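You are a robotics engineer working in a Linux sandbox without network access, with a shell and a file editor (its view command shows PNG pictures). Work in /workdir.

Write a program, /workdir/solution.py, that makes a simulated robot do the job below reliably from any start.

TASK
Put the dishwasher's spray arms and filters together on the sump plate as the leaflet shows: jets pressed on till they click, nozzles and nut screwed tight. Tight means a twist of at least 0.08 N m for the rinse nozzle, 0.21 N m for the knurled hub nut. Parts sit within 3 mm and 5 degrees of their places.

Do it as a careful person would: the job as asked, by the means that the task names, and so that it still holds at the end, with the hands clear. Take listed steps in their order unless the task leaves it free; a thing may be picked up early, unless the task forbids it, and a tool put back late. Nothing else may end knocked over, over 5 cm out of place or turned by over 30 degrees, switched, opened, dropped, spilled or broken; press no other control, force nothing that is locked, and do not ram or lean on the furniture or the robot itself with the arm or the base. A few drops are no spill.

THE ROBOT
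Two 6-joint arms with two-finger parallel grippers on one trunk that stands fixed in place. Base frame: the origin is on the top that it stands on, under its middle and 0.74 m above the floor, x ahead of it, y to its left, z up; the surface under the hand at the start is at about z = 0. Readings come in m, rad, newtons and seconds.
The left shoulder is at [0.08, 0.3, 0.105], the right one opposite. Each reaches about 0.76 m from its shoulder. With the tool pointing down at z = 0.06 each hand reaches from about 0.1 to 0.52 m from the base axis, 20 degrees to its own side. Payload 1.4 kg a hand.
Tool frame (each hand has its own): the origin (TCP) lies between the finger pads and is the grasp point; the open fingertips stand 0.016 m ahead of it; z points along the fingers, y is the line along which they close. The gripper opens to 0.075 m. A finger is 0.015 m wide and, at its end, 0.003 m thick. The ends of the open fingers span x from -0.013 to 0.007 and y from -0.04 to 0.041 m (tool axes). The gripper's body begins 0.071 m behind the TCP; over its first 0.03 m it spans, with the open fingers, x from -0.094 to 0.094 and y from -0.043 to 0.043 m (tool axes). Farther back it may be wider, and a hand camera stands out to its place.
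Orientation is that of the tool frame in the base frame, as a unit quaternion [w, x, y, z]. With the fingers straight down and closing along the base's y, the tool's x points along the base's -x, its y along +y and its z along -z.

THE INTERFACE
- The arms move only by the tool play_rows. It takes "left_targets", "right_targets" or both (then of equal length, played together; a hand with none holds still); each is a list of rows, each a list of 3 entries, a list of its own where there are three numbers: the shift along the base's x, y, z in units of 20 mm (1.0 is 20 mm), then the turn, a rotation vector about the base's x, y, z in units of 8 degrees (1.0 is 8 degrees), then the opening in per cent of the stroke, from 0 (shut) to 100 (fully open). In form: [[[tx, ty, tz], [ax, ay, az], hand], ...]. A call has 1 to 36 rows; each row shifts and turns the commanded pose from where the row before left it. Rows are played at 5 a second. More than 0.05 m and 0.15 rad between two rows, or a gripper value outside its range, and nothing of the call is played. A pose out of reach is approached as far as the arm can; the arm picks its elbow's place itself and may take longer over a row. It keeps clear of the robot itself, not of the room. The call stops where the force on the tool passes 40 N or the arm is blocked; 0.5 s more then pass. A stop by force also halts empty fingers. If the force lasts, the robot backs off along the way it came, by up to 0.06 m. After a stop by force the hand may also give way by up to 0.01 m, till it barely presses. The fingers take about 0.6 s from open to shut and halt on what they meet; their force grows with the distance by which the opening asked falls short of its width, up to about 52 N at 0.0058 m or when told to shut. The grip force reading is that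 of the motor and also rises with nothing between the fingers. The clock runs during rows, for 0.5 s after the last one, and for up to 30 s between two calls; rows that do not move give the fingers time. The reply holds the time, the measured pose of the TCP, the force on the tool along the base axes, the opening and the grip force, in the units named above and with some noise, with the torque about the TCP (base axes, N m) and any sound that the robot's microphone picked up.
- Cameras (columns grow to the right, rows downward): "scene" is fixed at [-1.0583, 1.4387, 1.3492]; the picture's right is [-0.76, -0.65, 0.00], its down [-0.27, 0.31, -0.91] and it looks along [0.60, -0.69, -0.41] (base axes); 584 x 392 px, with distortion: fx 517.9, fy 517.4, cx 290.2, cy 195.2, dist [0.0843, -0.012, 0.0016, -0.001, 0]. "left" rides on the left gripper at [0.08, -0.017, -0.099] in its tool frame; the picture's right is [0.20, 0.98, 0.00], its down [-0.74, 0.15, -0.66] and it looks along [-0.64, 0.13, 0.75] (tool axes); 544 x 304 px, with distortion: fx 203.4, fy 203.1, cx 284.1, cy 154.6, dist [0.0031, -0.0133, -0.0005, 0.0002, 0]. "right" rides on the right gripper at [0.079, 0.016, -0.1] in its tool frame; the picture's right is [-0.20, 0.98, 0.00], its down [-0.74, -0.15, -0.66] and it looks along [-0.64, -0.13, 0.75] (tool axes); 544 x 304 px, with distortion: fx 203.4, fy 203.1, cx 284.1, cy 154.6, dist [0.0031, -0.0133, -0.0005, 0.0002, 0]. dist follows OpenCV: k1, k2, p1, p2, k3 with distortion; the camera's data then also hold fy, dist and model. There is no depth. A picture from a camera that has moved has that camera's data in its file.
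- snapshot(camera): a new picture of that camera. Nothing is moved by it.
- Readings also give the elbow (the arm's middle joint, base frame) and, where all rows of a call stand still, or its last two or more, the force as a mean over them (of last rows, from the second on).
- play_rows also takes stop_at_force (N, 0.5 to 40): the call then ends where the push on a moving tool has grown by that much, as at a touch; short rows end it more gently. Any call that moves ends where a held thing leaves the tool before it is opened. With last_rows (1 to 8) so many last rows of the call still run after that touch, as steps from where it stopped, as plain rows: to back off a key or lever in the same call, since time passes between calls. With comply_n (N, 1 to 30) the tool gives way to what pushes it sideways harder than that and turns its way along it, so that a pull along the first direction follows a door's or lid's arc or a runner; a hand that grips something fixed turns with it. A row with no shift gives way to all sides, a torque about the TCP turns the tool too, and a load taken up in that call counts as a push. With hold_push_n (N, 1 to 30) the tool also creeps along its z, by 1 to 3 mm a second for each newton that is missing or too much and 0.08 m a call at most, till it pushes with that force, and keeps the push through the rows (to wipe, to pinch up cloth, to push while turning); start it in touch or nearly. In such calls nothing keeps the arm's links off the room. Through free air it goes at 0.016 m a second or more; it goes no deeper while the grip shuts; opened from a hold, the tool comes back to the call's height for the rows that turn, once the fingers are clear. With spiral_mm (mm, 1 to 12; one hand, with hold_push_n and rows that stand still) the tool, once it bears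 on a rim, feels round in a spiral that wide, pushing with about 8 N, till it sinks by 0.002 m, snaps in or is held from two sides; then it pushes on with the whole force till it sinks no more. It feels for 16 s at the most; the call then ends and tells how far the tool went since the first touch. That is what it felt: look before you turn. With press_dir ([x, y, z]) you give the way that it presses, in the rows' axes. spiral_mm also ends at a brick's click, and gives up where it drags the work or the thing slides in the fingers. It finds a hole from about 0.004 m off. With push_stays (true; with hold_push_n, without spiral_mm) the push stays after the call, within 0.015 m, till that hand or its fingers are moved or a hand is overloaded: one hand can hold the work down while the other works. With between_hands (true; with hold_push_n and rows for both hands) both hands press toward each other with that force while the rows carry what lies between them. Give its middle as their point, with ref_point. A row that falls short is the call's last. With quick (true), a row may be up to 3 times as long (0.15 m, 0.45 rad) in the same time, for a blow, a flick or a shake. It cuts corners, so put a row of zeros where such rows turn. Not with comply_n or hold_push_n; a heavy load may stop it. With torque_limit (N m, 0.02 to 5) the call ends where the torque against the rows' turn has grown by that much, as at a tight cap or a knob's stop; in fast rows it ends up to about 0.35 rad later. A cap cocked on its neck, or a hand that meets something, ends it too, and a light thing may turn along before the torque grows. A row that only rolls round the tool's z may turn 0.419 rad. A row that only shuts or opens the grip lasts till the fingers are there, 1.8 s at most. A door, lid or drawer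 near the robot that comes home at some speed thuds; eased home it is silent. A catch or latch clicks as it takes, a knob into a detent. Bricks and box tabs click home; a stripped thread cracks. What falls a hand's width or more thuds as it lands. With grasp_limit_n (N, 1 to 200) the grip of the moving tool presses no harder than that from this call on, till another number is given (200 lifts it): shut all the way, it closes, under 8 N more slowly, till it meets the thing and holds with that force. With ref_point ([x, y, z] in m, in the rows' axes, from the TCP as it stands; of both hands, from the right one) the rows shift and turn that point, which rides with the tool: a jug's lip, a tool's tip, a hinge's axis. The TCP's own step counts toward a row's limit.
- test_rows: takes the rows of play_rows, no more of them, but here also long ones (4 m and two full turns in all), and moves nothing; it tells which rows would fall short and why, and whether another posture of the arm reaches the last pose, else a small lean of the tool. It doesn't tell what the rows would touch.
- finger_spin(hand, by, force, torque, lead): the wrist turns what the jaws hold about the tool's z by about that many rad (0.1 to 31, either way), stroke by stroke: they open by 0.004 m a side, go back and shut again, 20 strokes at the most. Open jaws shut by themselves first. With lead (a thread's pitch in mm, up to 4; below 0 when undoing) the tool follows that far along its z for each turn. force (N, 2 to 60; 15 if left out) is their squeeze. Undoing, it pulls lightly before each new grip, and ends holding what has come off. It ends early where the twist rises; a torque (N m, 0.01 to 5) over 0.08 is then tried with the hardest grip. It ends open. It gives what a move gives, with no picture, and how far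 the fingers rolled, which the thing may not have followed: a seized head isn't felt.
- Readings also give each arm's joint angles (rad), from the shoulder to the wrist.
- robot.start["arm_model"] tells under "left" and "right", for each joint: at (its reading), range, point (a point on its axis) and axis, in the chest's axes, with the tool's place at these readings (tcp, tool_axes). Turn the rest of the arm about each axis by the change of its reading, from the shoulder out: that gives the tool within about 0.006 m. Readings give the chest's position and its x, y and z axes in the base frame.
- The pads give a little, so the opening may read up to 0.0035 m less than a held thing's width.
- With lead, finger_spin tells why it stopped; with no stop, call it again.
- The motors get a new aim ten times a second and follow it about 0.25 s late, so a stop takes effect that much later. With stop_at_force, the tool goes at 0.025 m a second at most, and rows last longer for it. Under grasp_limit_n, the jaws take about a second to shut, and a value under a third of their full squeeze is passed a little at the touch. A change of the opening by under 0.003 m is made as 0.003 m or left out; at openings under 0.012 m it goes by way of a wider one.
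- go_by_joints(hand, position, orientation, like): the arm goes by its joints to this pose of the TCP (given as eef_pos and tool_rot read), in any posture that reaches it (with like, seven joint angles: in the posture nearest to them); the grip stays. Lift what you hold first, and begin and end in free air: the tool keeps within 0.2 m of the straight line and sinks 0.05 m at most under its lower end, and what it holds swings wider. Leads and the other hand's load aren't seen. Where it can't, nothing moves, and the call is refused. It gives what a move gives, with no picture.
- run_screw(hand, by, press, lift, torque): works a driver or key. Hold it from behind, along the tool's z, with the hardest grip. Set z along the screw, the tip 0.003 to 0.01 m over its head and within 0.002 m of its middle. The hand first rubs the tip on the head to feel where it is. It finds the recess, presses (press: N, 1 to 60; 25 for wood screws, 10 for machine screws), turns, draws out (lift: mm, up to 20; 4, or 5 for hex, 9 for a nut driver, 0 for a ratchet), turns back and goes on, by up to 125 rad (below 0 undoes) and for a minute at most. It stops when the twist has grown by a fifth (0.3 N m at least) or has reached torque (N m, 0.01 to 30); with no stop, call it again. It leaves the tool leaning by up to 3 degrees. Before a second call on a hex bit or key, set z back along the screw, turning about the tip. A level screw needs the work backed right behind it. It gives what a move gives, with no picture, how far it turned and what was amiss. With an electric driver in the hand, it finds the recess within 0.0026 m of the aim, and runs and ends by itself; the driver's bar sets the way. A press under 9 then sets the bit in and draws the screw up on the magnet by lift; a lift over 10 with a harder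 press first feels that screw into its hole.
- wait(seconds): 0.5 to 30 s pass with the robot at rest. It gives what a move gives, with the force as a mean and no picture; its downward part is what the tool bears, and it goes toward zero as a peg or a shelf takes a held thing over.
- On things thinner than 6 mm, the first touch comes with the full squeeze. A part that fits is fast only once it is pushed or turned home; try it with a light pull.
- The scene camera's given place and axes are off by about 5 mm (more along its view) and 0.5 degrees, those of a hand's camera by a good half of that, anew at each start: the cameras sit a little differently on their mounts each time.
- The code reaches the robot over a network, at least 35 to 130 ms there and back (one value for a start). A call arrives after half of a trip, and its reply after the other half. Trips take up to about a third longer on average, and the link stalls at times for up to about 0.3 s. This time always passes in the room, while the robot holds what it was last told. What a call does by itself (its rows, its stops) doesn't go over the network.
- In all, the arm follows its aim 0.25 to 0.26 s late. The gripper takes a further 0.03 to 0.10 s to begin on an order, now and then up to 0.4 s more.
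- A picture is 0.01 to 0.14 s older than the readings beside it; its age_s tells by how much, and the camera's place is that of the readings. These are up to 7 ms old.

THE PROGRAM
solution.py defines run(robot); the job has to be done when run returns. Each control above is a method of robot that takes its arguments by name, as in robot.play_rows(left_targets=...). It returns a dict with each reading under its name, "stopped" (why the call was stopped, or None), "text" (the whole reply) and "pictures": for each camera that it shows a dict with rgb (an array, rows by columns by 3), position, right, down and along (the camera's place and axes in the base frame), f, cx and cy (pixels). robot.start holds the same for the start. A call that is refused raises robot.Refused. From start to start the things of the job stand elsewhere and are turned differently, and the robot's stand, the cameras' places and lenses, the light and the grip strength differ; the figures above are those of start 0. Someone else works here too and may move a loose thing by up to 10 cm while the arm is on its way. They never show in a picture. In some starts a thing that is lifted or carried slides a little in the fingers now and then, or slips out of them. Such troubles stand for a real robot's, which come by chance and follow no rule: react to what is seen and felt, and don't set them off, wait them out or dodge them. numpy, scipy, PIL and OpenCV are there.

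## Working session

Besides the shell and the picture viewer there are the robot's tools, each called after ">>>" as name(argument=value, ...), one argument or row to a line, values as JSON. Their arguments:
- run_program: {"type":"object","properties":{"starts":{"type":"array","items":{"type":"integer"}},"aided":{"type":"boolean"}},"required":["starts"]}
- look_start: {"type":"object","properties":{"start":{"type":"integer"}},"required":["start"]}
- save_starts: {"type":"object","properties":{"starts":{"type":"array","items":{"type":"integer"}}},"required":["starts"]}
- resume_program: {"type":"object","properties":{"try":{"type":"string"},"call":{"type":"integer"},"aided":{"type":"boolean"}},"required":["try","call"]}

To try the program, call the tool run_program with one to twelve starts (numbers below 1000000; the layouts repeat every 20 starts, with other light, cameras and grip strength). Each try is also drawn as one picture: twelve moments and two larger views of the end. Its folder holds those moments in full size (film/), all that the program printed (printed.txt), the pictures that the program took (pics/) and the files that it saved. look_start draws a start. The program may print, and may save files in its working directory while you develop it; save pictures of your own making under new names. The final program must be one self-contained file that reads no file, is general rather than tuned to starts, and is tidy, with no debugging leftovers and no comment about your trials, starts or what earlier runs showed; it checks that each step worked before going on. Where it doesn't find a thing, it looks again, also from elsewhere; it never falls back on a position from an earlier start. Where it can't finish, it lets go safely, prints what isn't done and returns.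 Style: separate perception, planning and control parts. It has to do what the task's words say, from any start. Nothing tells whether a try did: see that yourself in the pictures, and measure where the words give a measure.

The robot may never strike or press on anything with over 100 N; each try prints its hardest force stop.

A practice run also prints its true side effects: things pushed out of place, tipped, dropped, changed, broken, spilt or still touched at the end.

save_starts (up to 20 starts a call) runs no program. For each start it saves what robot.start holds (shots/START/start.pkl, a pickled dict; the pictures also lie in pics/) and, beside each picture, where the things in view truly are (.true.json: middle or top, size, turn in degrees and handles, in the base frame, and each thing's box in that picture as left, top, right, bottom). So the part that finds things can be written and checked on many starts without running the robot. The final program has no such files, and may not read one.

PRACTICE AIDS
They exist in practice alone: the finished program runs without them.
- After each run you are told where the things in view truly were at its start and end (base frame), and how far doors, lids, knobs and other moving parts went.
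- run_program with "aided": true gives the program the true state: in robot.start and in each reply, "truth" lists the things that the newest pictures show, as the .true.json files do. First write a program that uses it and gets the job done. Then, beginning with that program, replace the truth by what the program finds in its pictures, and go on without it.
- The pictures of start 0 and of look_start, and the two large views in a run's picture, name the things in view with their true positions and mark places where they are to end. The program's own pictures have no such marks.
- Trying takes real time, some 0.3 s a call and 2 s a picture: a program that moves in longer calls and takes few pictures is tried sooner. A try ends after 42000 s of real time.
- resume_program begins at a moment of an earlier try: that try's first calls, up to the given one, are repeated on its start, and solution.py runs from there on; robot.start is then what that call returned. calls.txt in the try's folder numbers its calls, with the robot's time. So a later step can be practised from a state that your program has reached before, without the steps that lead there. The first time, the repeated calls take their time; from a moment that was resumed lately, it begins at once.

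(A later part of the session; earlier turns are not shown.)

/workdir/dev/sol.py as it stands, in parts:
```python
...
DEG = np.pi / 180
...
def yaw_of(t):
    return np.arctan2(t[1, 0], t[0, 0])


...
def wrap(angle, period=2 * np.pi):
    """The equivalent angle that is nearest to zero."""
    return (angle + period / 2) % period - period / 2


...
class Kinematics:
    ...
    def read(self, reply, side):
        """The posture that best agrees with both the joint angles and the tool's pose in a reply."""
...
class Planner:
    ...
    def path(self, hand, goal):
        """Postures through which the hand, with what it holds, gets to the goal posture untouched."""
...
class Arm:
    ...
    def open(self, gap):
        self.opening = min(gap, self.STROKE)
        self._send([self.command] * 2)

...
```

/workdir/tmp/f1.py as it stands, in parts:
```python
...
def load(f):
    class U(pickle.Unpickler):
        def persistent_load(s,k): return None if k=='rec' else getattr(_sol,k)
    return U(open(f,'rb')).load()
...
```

View /workdir/tmp/g.png

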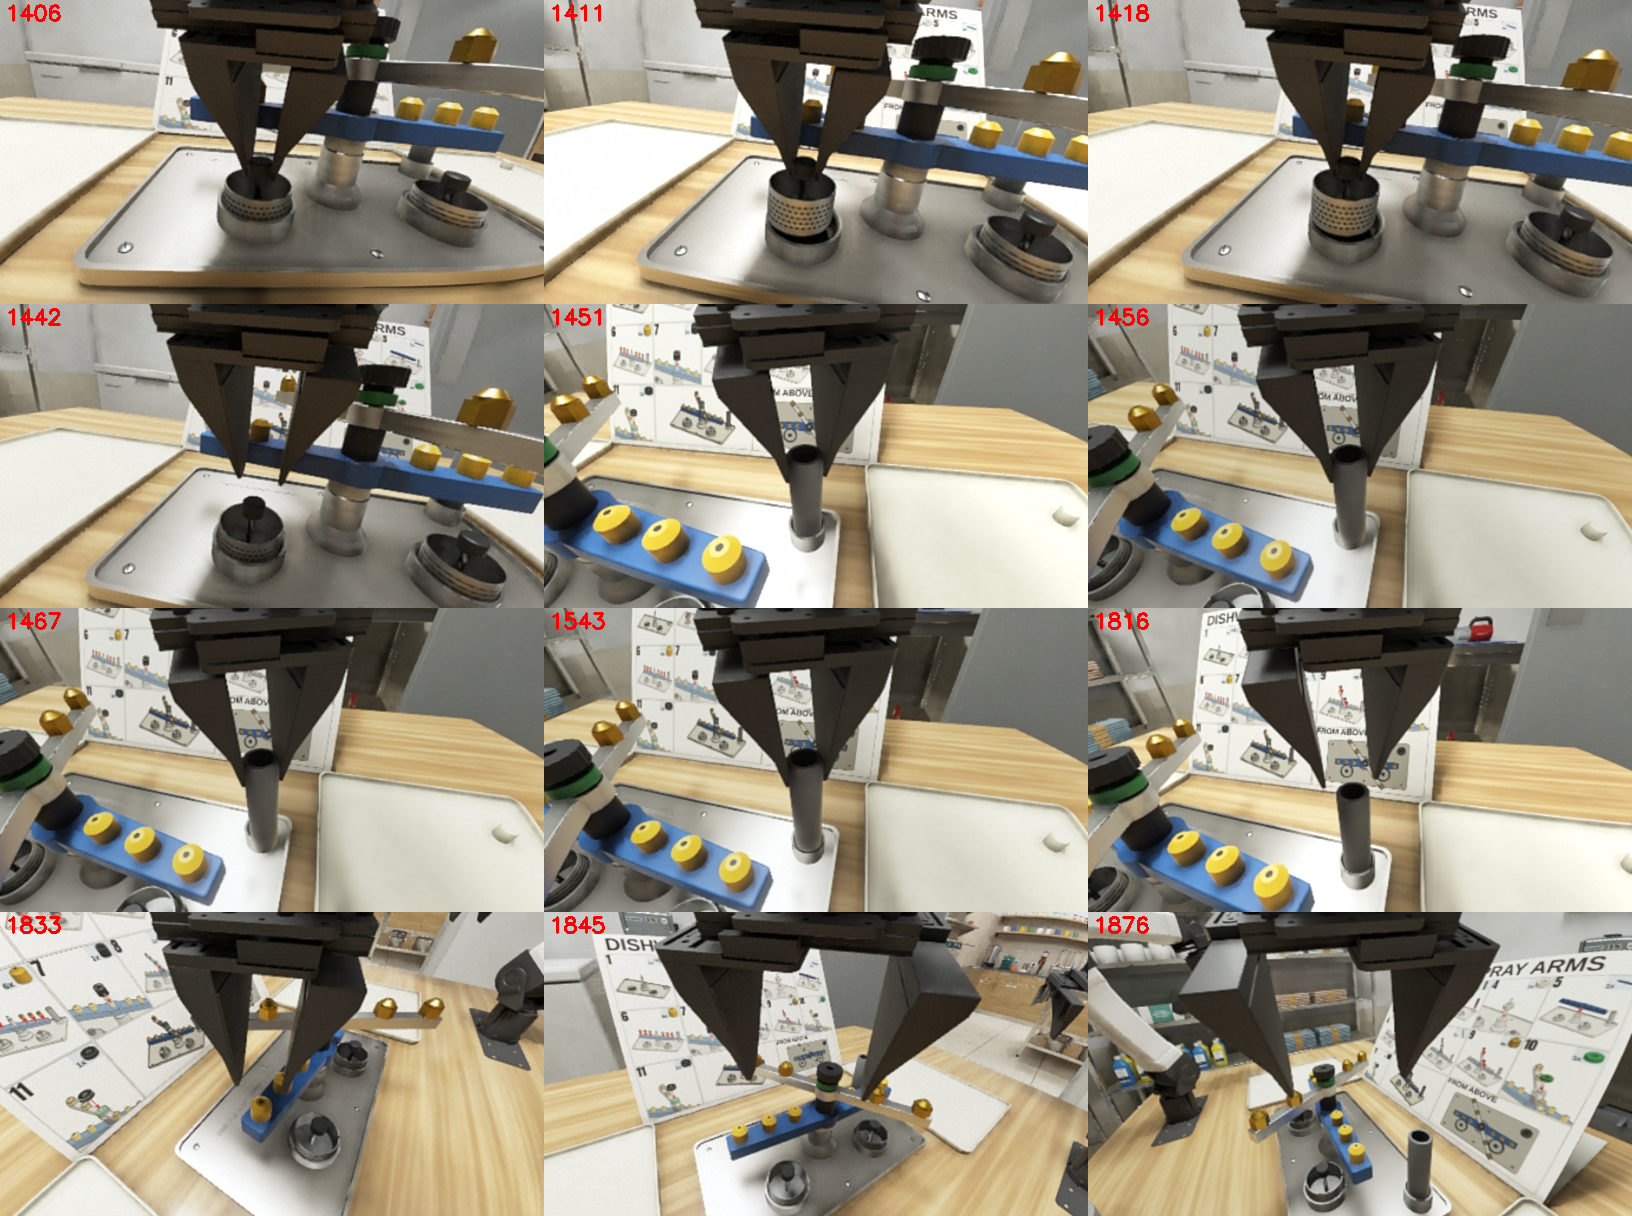

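```bash
cd /workdir/tmp; cat > i3.py <<'EOF'
from f1 import *
import re,os
for d in sys.argv[1:]:
    d='/workdir/runs/'+d; L=pickle.load(open(d+'/looks.pkl','rb')); log=pickle.load(open(d+'/log.pkl','rb'))
    first=int(open(d+'/first.txt').read()) if os.path.exists(d+'/first.txt') else 0
    steps=[(int(l[1:].split()[0]),int(l.split('STEP')[1].split()[0])) for l in open(d+'/trace.txt') if 'STEP' in l]
    print(d); last=None
    for c,side,cam,tool,gap,T in L:
        s=max([i for k,i in steps if k<c],default=-1); D={n:(p,f,se) for n,p,f,se in T}
        if s<0 or (s==last and (s<18 or (c%3 and gap<70))): continue
        last=s; tr={t['name']:t['yaw'] for n,k,r in log[max(c-first-6,0):c-first+1] for t in r.get('truth',[])}
        y=lambda n:yaw_of(D[n][0])/DEG
        print(c,s,side[0],'plate %.1f (%s) %.2f/%.2f'%(y('sump plate')-90,tr.get('sump plate'),*D['sump plate'][1:]),'wash %.1f (%s)'%(wrap(y('wash arm')+90,180)-90,tr.get('wash arm')),'rinse %.1f (%s)'%(wrap(y('rinse arm'),180),tr.get('rinse arm')),'pipe %.2f/%.2f'%D['overflow pipe'][1:])
EOF
python3 i3.py 036_start26 036_start24
```

```text
/workdir/runs/036_start26
62 0 l plate -91.3 (-91.0) 0.42/0.00 wash -0.1 (0.0) rinse 0.4 (0.0) pipe 0.60/0.00
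91 1 r plate -91.5 (-91.0) 0.42/0.01 wash -0.0 (0.0) rinse 0.2 (0.0) pipe 0.46/1.00
113 2 r plate -91.5 (-91.0) 0.49/0.00 wash -0.0 (0.0) rinse 0.0 (0.0) pipe 0.54/1.00
139 3 l plate -91.6 (-91.0) 0.49/0.00 wash -0.0 (0.0) rinse 0.0 (0.0) pipe 0.51/0.00
185 4 l plate -91.5 (-91.0) 0.52/0.14 wash -0.1 (0.0) rinse -0.0 (0.0) pipe 0.42/0.00
214 5 l plate -91.5 (-91.0) 0.67/0.09 wash -91.4 (-91.0) rinse -0.0 (0.0) pipe 0.45/0.00
263 6 l plate -91.6 (-91.0) 0.48/0.00 wash -92.1 (-92.0) rinse -0.0 (0.0) pipe 0.55/0.00
309 7 l plate -91.5 (-91.0) 0.60/0.06 wash -92.0 (-92.0) rinse -0.0 (0.0) pipe 0.51/0.00
359 8 l plate -91.6 (-91.0) 0.49/0.00 wash -92.5 (-92.0) rinse -0.0 (0.0) pipe 0.51/0.00
411 9 l plate -91.6 (-91.0) 0.58/0.04 wash -93.0 (-93.0) rinse -0.0 (0.0) pipe 0.49/0.00
464 10 l plate -91.6 (-91.0) 0.55/0.00 wash -92.7 (-92.0) rinse -0.0 (0.0) pipe 0.54/0.00
533 11 l plate -91.6 (-91.0) 0.43/0.01 wash -91.8 (-92.0) rinse -0.1 (0.0) pipe 0.55/0.00
562 12 r plate -91.5 (-91.0) 0.56/0.19 wash -91.8 (-92.0) rinse -0.1 (0.0) pipe 0.54/0.80
622 13 r plate -91.4 (-91.0) 0.58/0.19 wash -91.4 (-92.0) rinse 33.1 (33.0) pipe 0.57/0.51
742 14 r plate -91.5 (-91.0) 0.37/0.04 wash -91.4 (-91.0) rinse 32.5 (33.0) pipe 0.46/0.00
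858 15 r plate -91.5 (-91.0) 0.62/0.00 wash -91.3 (-91.0) rinse 34.2 (34.0) pipe 0.85/0.00
972 16 r plate -91.5 (-91.0) 0.34/0.47 wash -91.3 (-91.0) rinse 32.9 (33.0) pipe 0.52/0.78
1101 17 r plate -91.5 (-91.0) 0.42/0.11 wash -91.3 (-93.0) rinse 32.6 (33.0) pipe 0.60/0.06
1126 18 r plate -91.8 (-91.0) 0.44/0.00 wash -91.7 (-93.0) rinse 32.3 (33.0) pipe 0.59/0.00
1128 18 r plate -91.8 (-91.0) 0.44/0.00 wash -91.7 (-93.0) rinse 32.3 (33.0) pipe 0.59/0.00
1131 18 r plate -91.8 (-91.0) 0.44/0.00 wash -91.7 (-93.0) rinse 32.3 (33.0) pipe 0.59/0.00
1134 18 r plate -91.8 (-91.0) 0.60/0.16 wash -91.7 (-93.0) rinse 32.3 (33.0) pipe 0.59/0.00
1233 18 l plate -92.7 (-91.0) 0.41/0.24 wash -92.6 (-93.0) rinse 31.6 (33.0) pipe 0.19/0.74
1239 18 l plate -92.7 (-91.0) 0.42/0.22 wash -92.6 (-93.0) rinse 31.6 (33.0) pipe 0.20/0.74
1251 18 l plate -92.7 (-91.0) 0.43/0.23 wash -92.6 (-93.0) rinse 31.6 (33.0) pipe 0.20/0.74
1257 18 l plate -92.6 (-91.0) 0.43/0.23 wash -92.5 (-93.0) rinse 31.7 (33.0) pipe 0.21/0.74
1299 18 l plate -92.4 (-91.0) 0.43/0.17 wash -92.4 (-93.0) rinse 31.9 (33.0) pipe 0.22/0.71
1313 18 l plate -92.3 (-91.0) 0.39/0.42 wash -92.7 (-93.0) rinse 32.3 (33.0) pipe 0.39/0.35
1315 18 l plate -92.3 (-91.0) 0.45/0.50 wash -93.2 (-93.0) rinse 32.1 (33.0) pipe 0.42/0.64
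1319 18 r plate -92.3 (-91.0) 0.49/0.50 wash -93.4 (-93.0) rinse 31.9 (33.0) pipe 0.49/0.83
1321 18 r plate -92.3 (-91.0) 0.46/0.45 wash -93.0 (-93.0) rinse 32.4 (33.0) pipe 0.53/0.84
/workdir/runs/036_start24
44 0 l plate -91.5 (-91.0) 0.38/0.00 wash -0.4 (0.0) rinse -0.4 (0.0) pipe 1.00/0.00
73 1 r plate -91.7 (-91.0) 0.49/0.00 wash -0.3 (0.0) rinse -0.2 (0.0) pipe 0.52/1.00
100 2 r plate -91.6 (-91.0) 0.55/0.00 wash -0.3 (0.0) rinse -0.3 (0.0) pipe 0.53/1.00
125 3 l plate -91.4 (-91.0) 0.52/0.00 wash -0.4 (0.0) rinse -0.3 (0.0) pipe 0.56/0.00
157 4 l plate -91.3 (-91.0) 0.51/0.12 wash -0.4 (0.0) rinse -0.3 (0.0) pipe 0.55/0.00
189 5 l plate -91.5 (-91.0) 0.66/0.10 wash -91.5 (-91.0) rinse -0.3 (0.0) pipe 0.52/0.00
234 6 l plate -91.5 (-91.0) 0.65/0.06 wash -90.6 (-91.0) rinse -0.3 (0.0) pipe 0.54/0.00
285 7 l plate -91.5 (-91.0) 0.46/0.00 wash -89.6 (-90.0) rinse -0.3 (0.0) pipe 0.51/0.00
328 8 l plate -91.5 (-91.0) 0.44/0.00 wash -88.2 (-88.0) rinse -0.3 (0.0) pipe 0.56/0.00
377 9 l plate -91.5 (-91.0) 0.46/0.20 wash -88.3 (-88.0) rinse -0.3 (0.0) pipe 0.56/0.00
422 10 l plate -91.4 (-91.0) 0.50/0.00 wash -88.3 (-88.0) rinse -0.3 (0.0) pipe 0.57/0.00
485 11 l plate -91.4 (-91.0) 0.63/0.04 wash -90.8 (-91.0) rinse -0.2 (0.0) pipe 0.59/0.00
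518 12 r plate -91.4 (-91.0) 0.53/0.19 wash -90.7 (-91.0) rinse -0.3 (0.0) pipe 0.57/0.81
554 13 r plate -91.3 (-91.0) 0.46/0.00 wash -90.6 (-91.0) rinse 33.4 (34.0) pipe 0.61/0.00
678 14 r plate -91.5 (-91.0) 0.44/0.16 wash -90.8 (-91.0) rinse 32.5 (32.0) pipe 0.68/0.38
794 15 r plate -91.5 (-91.0) 0.37/0.01 wash -90.8 (-92.0) rinse 33.2 (33.0) pipe 0.80/0.00
902 16 r plate -91.6 (-91.0) 0.49/0.00 wash -90.9 (-92.0) rinse 33.0 (32.0) pipe 0.51/0.00
1029 17 r plate -91.6 (-91.0) 0.39/0.06 wash -91.0 (-92.0) rinse 32.1 (32.0) pipe 0.50/0.00
1062 18 r plate -92.0 (-91.0) 0.49/0.00 wash -91.4 (-92.0) rinse 31.8 (32.0) pipe 0.51/0.00
1068 18 r plate -92.0 (-91.0) 0.49/0.00 wash -91.4 (-92.0) rinse 31.8 (32.0) pipe 0.51/0.00
1071 18 r plate -92.1 (-91.0) 0.47/0.21 wash -91.5 (-92.0) rinse 31.7 (32.0) pipe 0.51/0.00
1101 18 r plate -92.1 (-91.0) 0.49/0.12 wash -91.5 (-92.0) rinse 31.8 (32.0) pipe 0.10/0.00
1107 18 r plate -91.9 (-91.0) 0.52/0.13 wash -91.3 (-92.0) rinse 32.0 (32.0) pipe 0.10/0.00
1119 18 r plate -91.9 (-91.0) 0.51/0.14 wash -91.4 (-92.0) rinse 32.0 (32.0) pipe 0.10/0.00
1134 18 r plate -92.0 (-91.0) 0.46/0.13 wash -91.4 (-92.0) rinse 31.9 (32.0) pipe 0.10/0.00
1140 18 r plate -92.1 (-91.0) 0.44/0.14 wash -91.5 (-92.0) rinse 31.9 (32.0) pipe 0.10/0.00
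1170 18 r plate -92.1 (-91.0) 0.47/0.14 wash -91.5 (-92.0) rinse 31.9 (32.0) pipe 0.10/0.00
1176 18 r plate -92.2 (-91.0) 0.43/0.14 wash -91.6 (-92.0) rinse 31.8 (32.0) pipe 0.10/0.00
1191 18 r plate -92.2 (-91.0) 0.44/0.15 wash -91.6 (-92.0) rinse 31.8 (32.0) pipe 0.10/0.00
1223 18 l plate -92.0 (-91.0) 0.50/0.49 wash -92.6 (-92.0) rinse 32.3 (32.0) pipe 0.60/0.26
1225 18 l plate -92.0 (-91.0) 0.42/0.48 wash -92.7 (-92.0) rinse 32.1 (32.0) pipe 0.43/0.48
1229 18 r plate -92.0 (-91.0) 0.52/0.51 wash -92.9 (-92.0) rinse 31.9 (32.0) pipe 0.53/0.82
1231 18 r plate -92.0 (-91.0) 0.52/0.45 wash -92.6 (-92.0) rinse 31.9 (32.0) pipe 0.54/0.69
```

```bash
cd /workdir; for s in 160 164; do ls runs/051_start$s/pics | grep png | sort -n | tr '\n' ' ' | sed 's/.png//g; s/_left/L/g; s/_right/R/g' | cut -c1-$([ $s = 160 ] && echo 420 || echo 1500); echo; done
```

```text
000L 000R 000_scene 005L 008L 011L 014L 017L 022R 025R 028R 031R 034R 037R 039R 042R 047L 049L 052L 054L 059R 061R 065R 069R 071R 083R 088L 090L 095L 098L 101L 113L 118R 120R 124R 128R 130R 142R 146L 149L 153L 156L 158L 167L 176L 181R 183R 187R 190R 192R 199R 208R 212L 214L 217L 221L 223L 231L 243L 246L 248L 252L 256L 258L 264L 266L 271L 274L 276L 280L 293L 296L 298L 302L 305L 307L 315L 317L 321L 324L 326L 330L 345L 

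000L 000R 000_scene 005L 008L 012L 015L 020R 023R 027R 030R 033R 036R 038R 041R 046L 049L 051L 054L 058L 060L 067L 074L 078L 080L 090L 095R 097R 106R 110R 112R 123R 126R 129R 134R 137R 140R 151R 155L 157L 161L 164L 166L 172L 183L 186L 188L 191L 195L 197L 205L 214L 218L 220L 224L 227L 229L 235L 237L 241L 244L 246L 251L 263L 267L 269L 273L 276L 278L 280L 285L 288L 290L 293L 308L 311L 317L 319L 321L 324L 327L 329L 332L 335L 337L 345L 349L 352L 354L 360L 375L 378L 380L 383L 387L 389L 396L 400L 404R 406R 414R 427R 431L 434L 440L 443L 445L 449L 453L 458R 460R 464R 476R 480L 483L 486L 489L 491L 498L 502L 507R 509R 514R 528R 531R 533R 541R 545L 547L 550L 553L 555L 563L 573L 577R 579R 582R 585R 587R 593R 605R 608R 610R 615R 618R 620R 626R 629R 635R 638R 640R 643R 647R 653R 660R 666R 673R 679R 686R 692R 705R 718R 731R 734R 736R 739R 742R 744R 750R 758R 760R 762R 764R 768R 775R 780R 784L 786L 791L 796L 801L 808L 813L 820L 828L 833L 840L 857L 866L 870R 872R 876R 879R 882R 884R 891R 893R 897R 899R 901R 903R 906R 908R 911R 914R 916R 920R 924R 929R 932R 934R 937R 942R 947R 953R 959R 965R 971R 978R 984R 999R 1010R 1013R 1015R 1018R 1022R 1024R 1030R 1035R 1040R 1044L 1046L 1055L 1059L 1066L 1074L 1081L 1088L 1093L 1099L 1105L 1120L 1135L 1139R 1141R 1147R 1150R 1152R 1155R 1158R 1160R 1171R 1174R 1176R 1183R 1186R 1188R 1202R 1205R 1207R 1211R 1215R 1221R 1227R 1233R 1239R 1244R 1249R 1254R 1259R 1264R 1270R 1276R 1281R 1286R 1291R 1296R 1301R 1320R 1332R 1336L 1338L 1342R 1344R 1347R 1349R 
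```

```bash
cd /workdir; ls; wc -l src/*; diff -r src tmp/src_v10 && echo same; cmp solution.py tmp/final_v10.py && echo solsame
```

```text
build.py
dev
pics
runs
shots
solution.py
src
start0
tmp
   106 src/10_geometry.py
    70 src/15_kinematics.py
   259 src/20_shapes.py
    98 src/30_picture.py
   340 src/40_scene.py
   253 src/50_finder.py
   377 src/60_planner.py
   188 src/70_control.py
   155 src/80_station.py
   413 src/85_fitting.py
   225 src/90_job.py
  2484 total
same
solsame
```

```bash
cd /workdir; cat src/80_station*
```

```text
# ======================================================================== the job: looking and getting about

SHIFTED = spread((6, 6, 0), (0, 0, 4))          # how far a thing may have been pushed on the table
TIPPED = spread((1, .5, 1), (.5, 4, 1))         # how far a spray arm may give way under a part
SLID = spread((3, .1, 3), (.3, 5, .3))          # how far a part may have slid between the pads


class Station:
    """The two arms, and what they know of the things on the table."""

    MIDDLE = np.array([310., 0, 0])     # of the table between the two arms

    def __init__(self, robot):
        self.scene = Scene(robot.start)
        self.link, self.planner = Link(robot, self.scene), Planner(self.scene)
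        self.arms = {side: Arm(self.link, side) for side in self.scene.hands}
        self.spray_seats = []
        for side, hand in self.scene.hands.items():
            self.scene.observe(Picture(robot.start['pictures'][side]), hand)

    def go(self, arm, goal):
        arm.travel(self.planner.path(arm.hand, arm.posture_for(goal, None)))
        if length(arm.tool[:3, 3] - goal[:3, 3]) > 20:
            raise Trouble('the %s arm did not get to its goal' % arm.side)

    def tries_to_go(self, arm, goal):
        """Goes to the goal if it can, and returns whether it got there."""
        try:
            self.go(arm, goal)
        except Trouble:
            return False
        return True

    def park(self, arm):
        """Takes a hand out to its own side, clear of the work."""
        outward = np.sign(arm.kinematics.base[1])
        goal = tool_pose(arm.kinematics.base + [120, 150 * outward, 95], 50 * DEG * outward, 20 * DEG)
        if length(arm.tool[:3, 3] - goal[:3, 3]) > 30:
            self.go(arm, goal)

    def other(self, side):
        return self.arms['left' if side == 'right' else 'right']

    def use(self, side):
        """One arm, once the other is out of its way."""
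        self.park(self.other(side))
        return self.arms[side]

    def look(self, arm, attempts=1):
        """Takes a picture and fits the scene to it."""
        picture = self.link.picture(arm.side)
        self.scene.observe(picture, arm.hand, attempts)
        return picture

    def shows(self, picture, arm, thing, deviation):
        """Whether the picture bears out that the thing is in its place, or within the deviation of it."""
        if thing.fit < .27:
            self.scene.reconsider(picture, arm.hand, thing, deviation)
        return thing.fit > .17

    def level(self, seat, turn=0., doubt=5.):
        """Takes the spray arm on this seat to lie level, and to have turned by about so much."""
        where = upright(*seat.local[:3, 3], yaw_of(seat.part.local) + turn)
        self.scene.put(seat.part, seat.on, where, spread(.3, (.3, .3, doubt)))

    def shows_spray_arm(self, picture, arm, seat):
        """Whether the picture shows the spray arm on this seat, however far it has turned."""
        if seat.part.fit < .33 or not seat.part.seen:
            view, turns = View(picture, arm.hand, seat.part.place, 0), np.arange(-90, 90, 1.5) * DEG
            before, fit, where = self.scene.remember(), seat.part.fit * bool(seat.part.seen), seat.part.pose()
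            matches, shares = np.transpose([view.rate(seat.shape, upright(*where[:3, 3], yaw_of(where) + turn))
                                            for turn in turns])
            self.level(seat, turns[np.argmax(matches * shares ** .3 * np.cos(turns / 2))], 2.)
            self.scene.observe(picture, arm.hand, 2)
            if seat.part.fit < max(fit, .22) or not seat.part.seen:
                self.scene.recall(before)
        return seat.part.fit > .22 and seat.part.seen > 0

    def take_in(self, picture, arm):
        """Fits all that is known to a picture from afar. The spray arms may have been turned."""
        seats = [seat for seat in self.spray_seats if seat.part]
        for seat in seats:
            self.level(seat, doubt=2.)
        self.scene.observe(picture, arm.hand, 2)
        for seat in seats:
            if seat.part.seen > .2:
                self.shows_spray_arm(picture, arm, seat)

    def tour(self, arm, point):
        """Pictures of a point, from one side after another."""
        if arm.opening:
            arm.open(arm.STROKE)
        for goal in self.planner.views(arm.hand, point):
            if self.tries_to_go(arm, goal):
                yield self.link.picture(arm.side)

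    def find_base(self, arm, thing, centre, radius, unmoved=False):
        """Finds the plate or a tray, and checks it from a second side."""
        tour = self.tour(arm, centre)
        if not any(anchor(View(picture, arm.hand, centre, radius), thing, unmoved) for picture in islice(tour, 6)):
            raise Trouble('the %s is not to be found' % thing.shape.name)
        for picture in islice(tour, 1):
            self.scene.observe(picture, arm.hand, 2)

    def examine(self, things, targets, count, radius=0):
        """Takes views of each target, a side and a point; those that the arm on that side cannot take, the other does.

        Things that the views clearly do not show count as lost.
        """
        views, fits = [], {thing: [] for thing in things}
        for side, point in targets:
            arms = map(self.use, (side, self.other(side).side))
            for arm, picture in islice(((arm, picture) for arm in arms for picture in self.tour(arm, point)), count):
                self.take_in(picture, arm)
                views.append(View(picture, arm.hand, point, radius))
                for thing in (thing for thing in things if thing.seen > .6):
                    fits[thing].append(thing.fit)
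        for thing in things:
            if len(fits[thing]) > 1 and np.mean(fits[thing]) < .12:
                self.scene.lose(thing)
        return views

    def search(self, things, spots, radius=130, may_have_fallen=True, count=4, least_rating=.19):
        """Looks for missing things around these spots, where they may have pushed others aside."""
        spots = np.multiply(spots, [1, 1, 0])
        nearby = [thing for thing in self.scene.loose if length(spots - thing.place).min() < radius + 50]
        views = self.examine(nearby, [('left' if spot[1] > 0 else 'right', spot) for spot in spots], count, radius)
        identify(self.scene, views, things, may_have_fallen, least_rating)

    def seek(self, things, spots, radius=130, may_have_fallen=True):
        """Searches around these spots, then all over the table, and then again less and less strictly."""
        elsewhere = [np.array([x, y, 0.]) for x in (220, 400) for y in range(-540, 541, 180)]
        elsewhere.sort(key=lambda point: length(np.array(spots) - point).min())
        searches = [(spots, radius, 4)] + [([point], 130, 3) for point in elsewhere]
        for least_rating, (centres, radius, count) in product((.24, .19, .14), searches):
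            self.search(things, centres, radius, may_have_fallen, count, least_rating)
            things = [thing for thing in things if thing not in self.scene.things]
            if not things:
                return
        raise Trouble('not to be found: ' + ', '.join(thing.shape.name for thing in things))

    def survey(self, plate, parts):
        """Finds the plate, the tray on either side of it, and the parts."""
        trays = []
        for side, outward in (('left', 1), ('right', -1)):
            arm = self.use(side)
            self.find_base(arm, plate, plate.place if trays else self.MIDDLE, 200, unmoved=bool(trays))
            trays.insert(0, Thing(self.scene, TRAY))
            self.find_base(arm, trays[0], plate.place + [0, 310 * outward, 0], 150)
        across = trays[1].place - trays[0].place
        self.scene.fixtures.append((LEAFLET, upright(*trays[0].place + across / 2, np.arctan2(-across[0], across[1]))))
        self.seek(parts, [tray.place for tray in trays], 200, may_have_fallen=False)
        self.planner.unseen.clear()
```

```bash
cd /workdir; cat src/85_fitting*
```

```text
# ======================================================================== the job: fitting one part

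class Moved(Trouble):
    """The plate is not where it was."""


class Fitting:
    """One hand takes one part, brings it to its seat and fastens it there."""

    AIMS = ((0, 0), (0, 0), (0, 0), (-1.5, 0), (1.5, 0), (0, 1.2), (0, -1.2), (-3, 0), (3, 0))     # ahead and aside
    SEEMS_NEARER = 1.4  # a small part's outline shows slightly too large

    def __init__(self, station, plan, seat):
        self.station, self.scene, self.arm = station, station.scene, station.use(plan.side)
        self.plan, self.part, self.seat, self.grip = plan, plan.part, seat, plan.grip
        self.clicks, self.ways_back = station.link.clicks, []

    @property
    def rise(self):
        """How far above its seat the part is."""
        return transform(inverse(self.seat.pose()), self.part.place)[2]

    @property
    def held(self):
        return self.part.parent is self.arm.hand.tool

    def _grasping(self, heading, rise=0.):
        return shifted(self.grip.tools(self.part.pose(), heading, self.plan.lean), rise * UP)

    def _holding(self, rise, aim=(0, 0, 0)):
        """The tool's pose at which the part that it holds stands over its seat."""
        where = self.seat.pose() @ upright(*np.add(aim, rise * UP))
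        turn = self.plan.fitting + self.plan.swing - heading_of(where @ inverse(self.part.local))
        turn -= wrap(turn, np.pi) * (self.part.shape in SPRAY_ARMS)
        return where @ upright(yaw=turn) @ inverse(self.part.local)

    def _look_at_seat(self):
        station, seat, picture = self.station, self.seat, self.station.look(self.arm)
        if not (station.shows_spray_arm(picture, self.arm, seat.carrier) if seat.carrier else
                station.shows(picture, self.arm, seat.on, SHIFTED)):
            raise Moved('the %s is not where it was' % seat.on.shape.name)
        return picture

    def _note_touch(self):
        """What the seat is on may have moved; a spray arm as far as the fingers have carried a part on it."""
        if self.seat.carrier:
            x, y, _ = transform(inverse(self.seat.on.pose()), transform(self.arm.tool, PAD))
            self.station.level(self.seat.carrier, np.arctan(y / x) * (self.part is self.seat.part))
        else:
            self.scene.loosen(self.seat.on, SHIFTED / 12)

    def _check_part(self):
        """Makes sure that the part, and what stands around it, is where it was."""
        picture = self._look_at_seat() if self.part is self.seat.part else self.station.look(self.arm)
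        near = [thing for thing in self.scene.loose
                if thing.seen > .75 and length(thing.place - self.part.place) < 110 and thing.fit < .1]
        for thing in dict.fromkeys([self.part] + near):
            if not self.station.shows(picture, self.arm, thing, SHIFTED):
                self.scene.lose(thing)
                raise Trouble('the %s is not where it was' % thing.shape.name)

    def _shut(self):
        self.arm.shut()
        if not self.grip.gaps[0] < self.arm.hand.gap < self.grip.gaps[1]:
            raise Trouble('the fingers did not get hold of the %s' % self.part.shape.name)

    def _look_at_grip(self, viewer):
        """Finds, with the viewer's camera, where the part is in the shut fingers. Returns how far it has rolled.

        That it is midway between the fingers tells how far away it is.
        """
        scene, part, tool = self.scene, self.part, self.arm.hand.tool
        picture, before, results = self.station.link.picture(viewer.side), scene.remember(), []
        centre = self.grip.centre(transform(inverse(part.pose()), transform(tool.pose(), PAD)))
        rolls = self.grip.rolls(part, tool.pose())
        for roll in rolls:
            part.local = part.local @ turned(np.eye(4), centre, [roll, 0, 0])
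            scene.loosen(part, self.grip.upset, axes=pose(place=centre))
            aside = transform(inverse(tool.pose()) @ part.pose(), centre)[1]
            scene.constrain(tool, part, spread((99, self.grip.centring, 99), 99), np.array([0, aside, 0, 0, 0, 0]))
            scene.observe(picture, viewer.hand, min(len(rolls), 3))
            merit = part.fit * np.sqrt(part.seen) * np.cos(roll / 4)
            if len(rolls) > 1:
                view, fingers = View(picture, viewer.hand, part.place, 0), (self.arm.hand.fingers.shape, tool.pose())
                merit += 1.5 * studs_evidence(part.shape, part.pose(), [view], [fingers])
            results.append((merit, roll, scene.remember()))
            scene.recall(before)
        _, roll, after = max(results, key=lambda result: result[0])
        scene.recall(after)
        return roll

    def _deepen(self, distance):
        """Takes the held part to be so much farther from the camera than it seems."""
        part, camera = self.part, self.arm.hand.camera
        ray = transform(inverse(part.pose()), camera.place)
        part.local = part.local @ pose(place=-distance * ray / length(ray))
        self.scene.constrain(part, camera, spread(.4, 99))

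    def take(self):
        """Closes in on the part by sight, grips it, and measures how it sits in the fingers."""
        arm, part = self.arm, self.part
        turn = self.plan.taking - yaw_of(part.pose())

        def grasp(rise=0.):
            return self._grasping(yaw_of(part.pose()) + turn if self.grip.period else self.plan.taking, rise)

        arm.open(self.grip.opening)
        self.station.go(arm, grasp(25 if part is self.seat.part else 30))
        self._check_part()
        if self.station.planner.clearance(arm.hand, grasp(1.5)[None], self.grip.opening, [part])[0] < -.5:
            raise Trouble('there is no room to take the %s' % part.shape.name)
        above = self.grip.depth(part.shape) + 5
        arm.glide(grasp(above))
        self._check_part()
        arm.settle(grasp(above), 1.2, 3)
        if arm.glide(grasp())[2] > 7:
            raise Trouble('the fingers met something beside the %s' % part.shape.name)
        for again in (True, True, False):
            arm.settle(grasp(), .8, 4)
            self._shut()
            self._look_at_grip(arm)
            if not again or length(transform(arm.tool, PAD) - transform(grasp(), PAD)) < self.grip.slack:
                break
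            arm.open(self.grip.opening)
        self.scene.reparent(part, arm.hand.tool)
        self._deepen(self.SEEMS_NEARER * (part.shape not in (CUP, PIPE)))
        self.ways_back, part.missed_at = [arm.tool], []

    def _allow_for_sliding(self, picture):
        self.scene.reconsider(picture, self.arm.hand, self.part, SLID, inverse(self.part.local) @ pose(place=PAD))

    def _check_approach(self):
        """Makes sure of the seat, and of how the part sits in the fingers."""
        if self.arm.hand.gap < self.grip.width - 4:
            raise Trouble('the %s slipped out of the fingers' % self.part.shape.name)
        self._allow_for_sliding(self._look_at_seat())

    def _felt_rise(self):
        """The rise of the part once it has been lowered. A spray arm may have given way under it."""
        before = self.scene.remember()
        if self.seat.carrier:
            self.scene.loosen(self.seat.on, TIPPED)
            self.station.look(self.arm, 2)
        rise = self.rise
        self.scene.recall(before)
        return rise

    def _feel_round(self, rise, aim):
        angles = np.linspace(0, 4 * np.pi, 21)[1:]
        circle = np.minimum(angles / 3, 2.2)[:, None] * np.c_[np.cos(angles), np.sin(angles), 0 * angles]
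        self.arm.follow([self._holding(rise, aim + step) for step in [*circle, circle[-1] / 2, np.zeros(3)]])

    def _hover(self, rise, aim):
        self.arm.glide(self._holding(rise, aim), 4.)
        for _ in range(1 + (self.part.shape is NOZZLE)):
            self.station.look(self.arm)
            self.arm.settle(self._holding(rise, aim), tries=5)

    def _start_thread(self):
        """Gives the part a short turn, so that its thread takes hold."""
        turns = np.linspace(0, -Thread.START, 7)[1:]
        self.arm.follow([turned(self._holding(self.seat.low), self.part.place, turn * UP) for turn in turns])
        self.seat.turned = Thread.START

    def _holds_against_pull(self):
        self.arm.relax()
        start = self.arm.tool
        self.arm.glide(shifted(start, 7 * UP), 3., free=False)
        holds = (self.arm.tool - start)[2, 3] < 3.5
        if holds:
            self.arm.glide(start, 3., free=False)
        return holds

    def _pass(self, ledge):
        """Takes the part down past a ledge. Where it catches, that tells how far from the camera it truly is.

        The nut goes too short a way onto the spindle for that to show, so it is tried with a turn and a pull.
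        """
        arm, seat = self.arm, self.seat
        below = max(ledge - 9, seat.low)
        for aim in self.AIMS:
            aim = rotation((self.plan.fitting + self.plan.swing - yaw_of(seat.pose())) * UP) @ [*aim, 0]
            self._hover(ledge + 3.5, aim)
            arm.glide(self._holding(below, aim), 3., free=False)
            caught_at = self._felt_rise()
            if caught_at > (ledge + below) / 2 or seat.shape is NUT:
                self._feel_round(below, aim)
            if seat.shape is NUT:
                self._start_thread()
                if self._holds_against_pull():
                    return
            elif caught_at < (ledge + below) / 2 or self._felt_rise() < (ledge + below) / 2:
                return
            arm.glide(self._holding(ledge + 6, aim), 3., free=False)
            self._note_touch()
            self._check_approach()
            self._deepen(np.clip(caught_at - ledge, -3, 3))
        raise Trouble('the %s does not go onto its seat' % seat.shape.name)

    def insert(self):
        """Carries the part to its seat and lowers it on."""
        arm, seat = self.arm, self.seat
        arm.lift(28)
        self.station.go(arm, self._holding(seat.entry + 12))
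        self._check_approach()
        for ledge in seat.ledges:
            self._pass(ledge)
        if seat.shape is NOZZLE:
            self._start_thread()
        elif seat.ledges[-1] - 9 > seat.low:
            arm.glide(self._holding(seat.low), 3., free=False)
            if self.rise > max(seat.low, 0) + 6:
                raise Trouble('the %s jams on its way down' % seat.shape.name)
        seat.part, seat.fastened = self.part, not seat.rest

    def press(self):
        """Presses a jet on until it clicks. The hand follows the wash arm, which tips under the push."""
        arm, level, support = self.arm, self._holding(self.seat.rest), self.seat.on.pose()
        outward = np.sign(self.seat.local[0, 3])
        tipped = turned(level, transform(support, [12 * outward, 0, 8.5]), 5.5 * DEG * outward * support[:3, 1])
        arm.glide(tipped, 3., free=False)
        drift = np.zeros(3)
        for force in range(6, 37, 3):
            drift = drift * [1, 1, 0] + (transform(arm.tool, PAD) - transform(tipped, PAD)) * [-.5, -.5, 1]
            arm.follow([shifted(tipped, drift)], force)
            if self.station.link.clicks > self.clicks:
                break
        arm.follow([shifted(tipped, drift)], force / 2)
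        arm.open(self.grip.width + 4)   # held any longer, the jet could be prised off again
        arm.glide(level, 4., free=False)
        if self.station.link.clicks <= self.clicks:
            raise Trouble('the wash jet did not click on')
        self.seat.fastened = True

    def _arc(self, start, end, step):
        """The tool's poses as it turns about the part, between two angles from the middle of its swing."""
        return [self._grasping(self.plan.fitting + angle)
                for angle in np.linspace(start, end, int(abs(end - start) / step) + 2)[1:]]

    @property
    def _angle(self):
        return wrap(heading_of(self.arm.tool) - self.plan.fitting)

    def _stroke(self, thread, friction):
        """Turns the part through one swing of the hand, and returns the twist if it has come tight."""
        arm, end = self.arm, -self.plan.swing
        pace = 7.5 if self.seat.turned + 2.4 * self.plan.swing < thread.turn else 3.5
        for _ in range(8):
            try:
                arm.follow(self._arc(self._angle, end, pace * DEG), thread.push, torque_limit=thread.snug)
                return None
            except Snug:
                for count, goal in enumerate(self._arc(self._angle, end - 2 * DEG, thread.step)):
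                    arm.follow([goal], thread.push)
                    twist = arm.twist - friction
                    if twist > thread.tight:
                        arm.relax()
                        return twist
                    if count > 4 and twist < thread.snug / 2:
                        break
                else:
                    return None
        return None

    def _carry_back(self, tolerance):
        """Turns a spray arm, by the part that the fingers hold on it, to where it should point."""
        angle = np.clip(self.seat.carrier.misalignment, -25 * DEG, 25 * DEG) if self.seat.carrier else 0
        if abs(angle) > tolerance:
            turns = np.linspace(0, angle, int(abs(angle) / (3 * DEG)) + 2)[1:]
            self.arm.follow([turned(self.arm.tool, self.seat.on.place, turn * UP) for turn in turns])
            self._note_touch()

    def _regrip(self):
        """Grips the part by two flats as far back in the swing as possible, but not where it has just stopped."""
        arm, swing, stop = self.arm, self.plan.swing, self._angle
        angles = stop + np.arange(-2, 3) * 60 * DEG
        angles = angles[(angles < swing + 6 * DEG) & (angles > min(25 * DEG - swing, stop - DEG))]
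        angle = swing if stop < 6 * DEG - swing else max(angles, key=lambda angle: (angle != stop, angle), default=stop)
        arm.open(self.grip.width + 9)
        arm.follow(self._arc(stop, angle, 8 * DEG), free=True)
        self._look_at_seat()
        arm.settle(self._grasping(self.plan.fitting + angle), 1.2, 2)
        self._shut()

    def screw(self):
        """Screws the part on stroke by stroke until it is tight, and returns the twist that it took.

        A finger that catches on something feels the same, so it has to stop at the same turn in a second grip.
        """
        arm, seat, thread = self.arm, self.seat, THREADS[self.part.shape]
        idle_twists = [.05]
        self._settle_on_seat()
        while seat.turned < 1.5 * thread.turn:
            self._carry_back(4 * DEG)
            start = self._angle
            try:
                twist = self._stroke(thread, np.median(idle_twists))
            finally:
                seat.turned += start - self._angle
            self._note_touch()
            self._settle_on_seat()
            if twist:
                seat.stops = [stop for stop in seat.stops if abs(seat.turned - stop) < 30 * DEG] + [seat.turned]
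                seat.fastened = len(seat.stops) > (1 if seat.turned > .85 * thread.turn else 2)
                self._carry_back(DEG)
                if seat.fastened:
                    return twist
                if len(seat.stops) > 1:
                    raise Trouble('the %s jams before it is home' % seat.shape.name)
            else:
                idle_twists.append(arm.twist)
            self._regrip()
        raise Trouble('the %s does not come tight' % seat.shape.name)

    def _settle_on_seat(self):
        """From now on the part, which the fingers are around, is taken to ride on its seat."""
        share = self.seat.turned / THREADS[self.part.shape].turn if self.part.shape in THREADS else 0
        rise = self.seat.rest * max(1 - share, 0) * (not self.seat.fastened)
        yaw = heading_of(self.arm.tool) if self.part.shape is NOZZLE else yaw_of(self.part.pose())
        yaw = wrap(yaw - yaw_of(self.seat.pose()), self.part.shape.period or 2 * np.pi)
        self.scene.put(self.part, self.seat.on, self.seat.local @ upright(z=rise, yaw=yaw),
                       spread((.3, .3, .5), (.7, .7, 4 * bool(self.grip.period))))

    def let_go(self):
        """Opens the fingers and lifts them clear. A part that is not on its seat has to be found anew."""
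        seated = self.part is self.seat.part
        if not seated and self.part in self.scene.things:
            self.scene.lose(self.part)
        self.arm.relax()
        self.arm.open(max(self.grip.width + 9, self.arm.opening))
        if seated:
            if self.held:
                self._settle_on_seat()
            self._note_touch()
        self.arm.lift(max(self.seat.entry + 8 - max(self.seat.low, 0), 25) if seated else 28)

    def confirm(self):
        """Makes sure that the part sits in its place."""
        picture = self.station.look(self.arm, 2)
        if self.seat.carrier:
            self.station.shows_spray_arm(picture, self.arm, self.seat.carrier)
        elif self.part.shape is not NUT:
            self.scene.reconsider(picture, self.arm.hand, self.part, spread((2, 2, 5), (4, 4, 4)))
            miss = inverse(self.seat.pose()) @ self.part.pose()
            if length(miss[:3, 3]) > 3.5 or tilt_of(miss) > 7 * DEG:
                self.seat.clear()
                self.scene.reparent(self.part, None)
                raise Trouble('the %s does not sit right' % self.part.shape.name)

    def _offer(self, taker):
        """Holds the part out, with the other hand before it. Returns where on the part that hand is to take it."""
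        station, part, giver = self.station, self.part, self.arm
        for _ in range(3):
            station.park(taker)
            for giving, hold in islice(station.planner.handovers(giver.hand, taker.hand, part), 6):
                if not giver.empty and station.tries_to_go(giver, giving):
                    break
            else:
                return None
            station.go(taker, part.pose() @ hold @ pose(place=-60 * UP))
            if abs(self._look_at_grip(taker)) < 15 * DEG:
                return hold
        station.park(taker)
        return None

    def hand_over(self):
        """Passes a spray arm that is held upside down to the other hand, which takes it from its upper side."""
        station, part, taker = self.station, self.part, self.station.other(self.arm.side)
        self.arm.lift(28)
        taker.open(taker.STROKE)
        hold = self._offer(taker)
        if hold is None:
            return

        def grasp(back=0.):
            return part.pose() @ hold @ pose(place=-back * UP)

        for back in (35, 15, 0):
            station.look(taker, 3)
            taker.glide(grasp(back))
        taker.settle(grasp(), 1.5, 3)
        taker.shut()
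        if abs(taker.hand.gap - GRIPS[part.shape].width) < 4:
            self.arm, self.grip, self.ways_back = taker, GRIPS[part.shape], []
            self.scene.reparent(part, taker.hand.tool)
        idle = station.other(self.arm.side)
        idle.open(idle.STROKE)
        idle.glide(idle.tool @ pose(place=-45 * UP), free=False)
        station.park(idle)

    def set_down(self):
        """Stands a part that is still held, and not on its seat, on a free spot or else where it came from."""
        arm, part = self.arm, self.part
        if not self.held or part is self.seat.part:
            return
        on_seat = length(part.place[:2] - self.seat.pose()[:2, 3]) < 15
        arm.shut()
        arm.lift(max(self.seat.entry + 12 - self.rise, 0) if on_seat else 28)
        self._allow_for_sliding(self.station.look(arm))
        for goal in [*self.station.planner.set_downs(arm.hand, part, self.grip.width + 9)[:4], *self.ways_back]:
            if not arm.empty and self.station.tries_to_go(arm, shifted(goal, 28 * UP)):
                self.station.look(arm)
                arm.glide(shifted(goal, -2 * UP), 4., free=False)
                return

    def leave(self):
        """Lets go of the part, but only where it can stay."""
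        try:
            self.set_down()
        finally:
            self.let_go()
```

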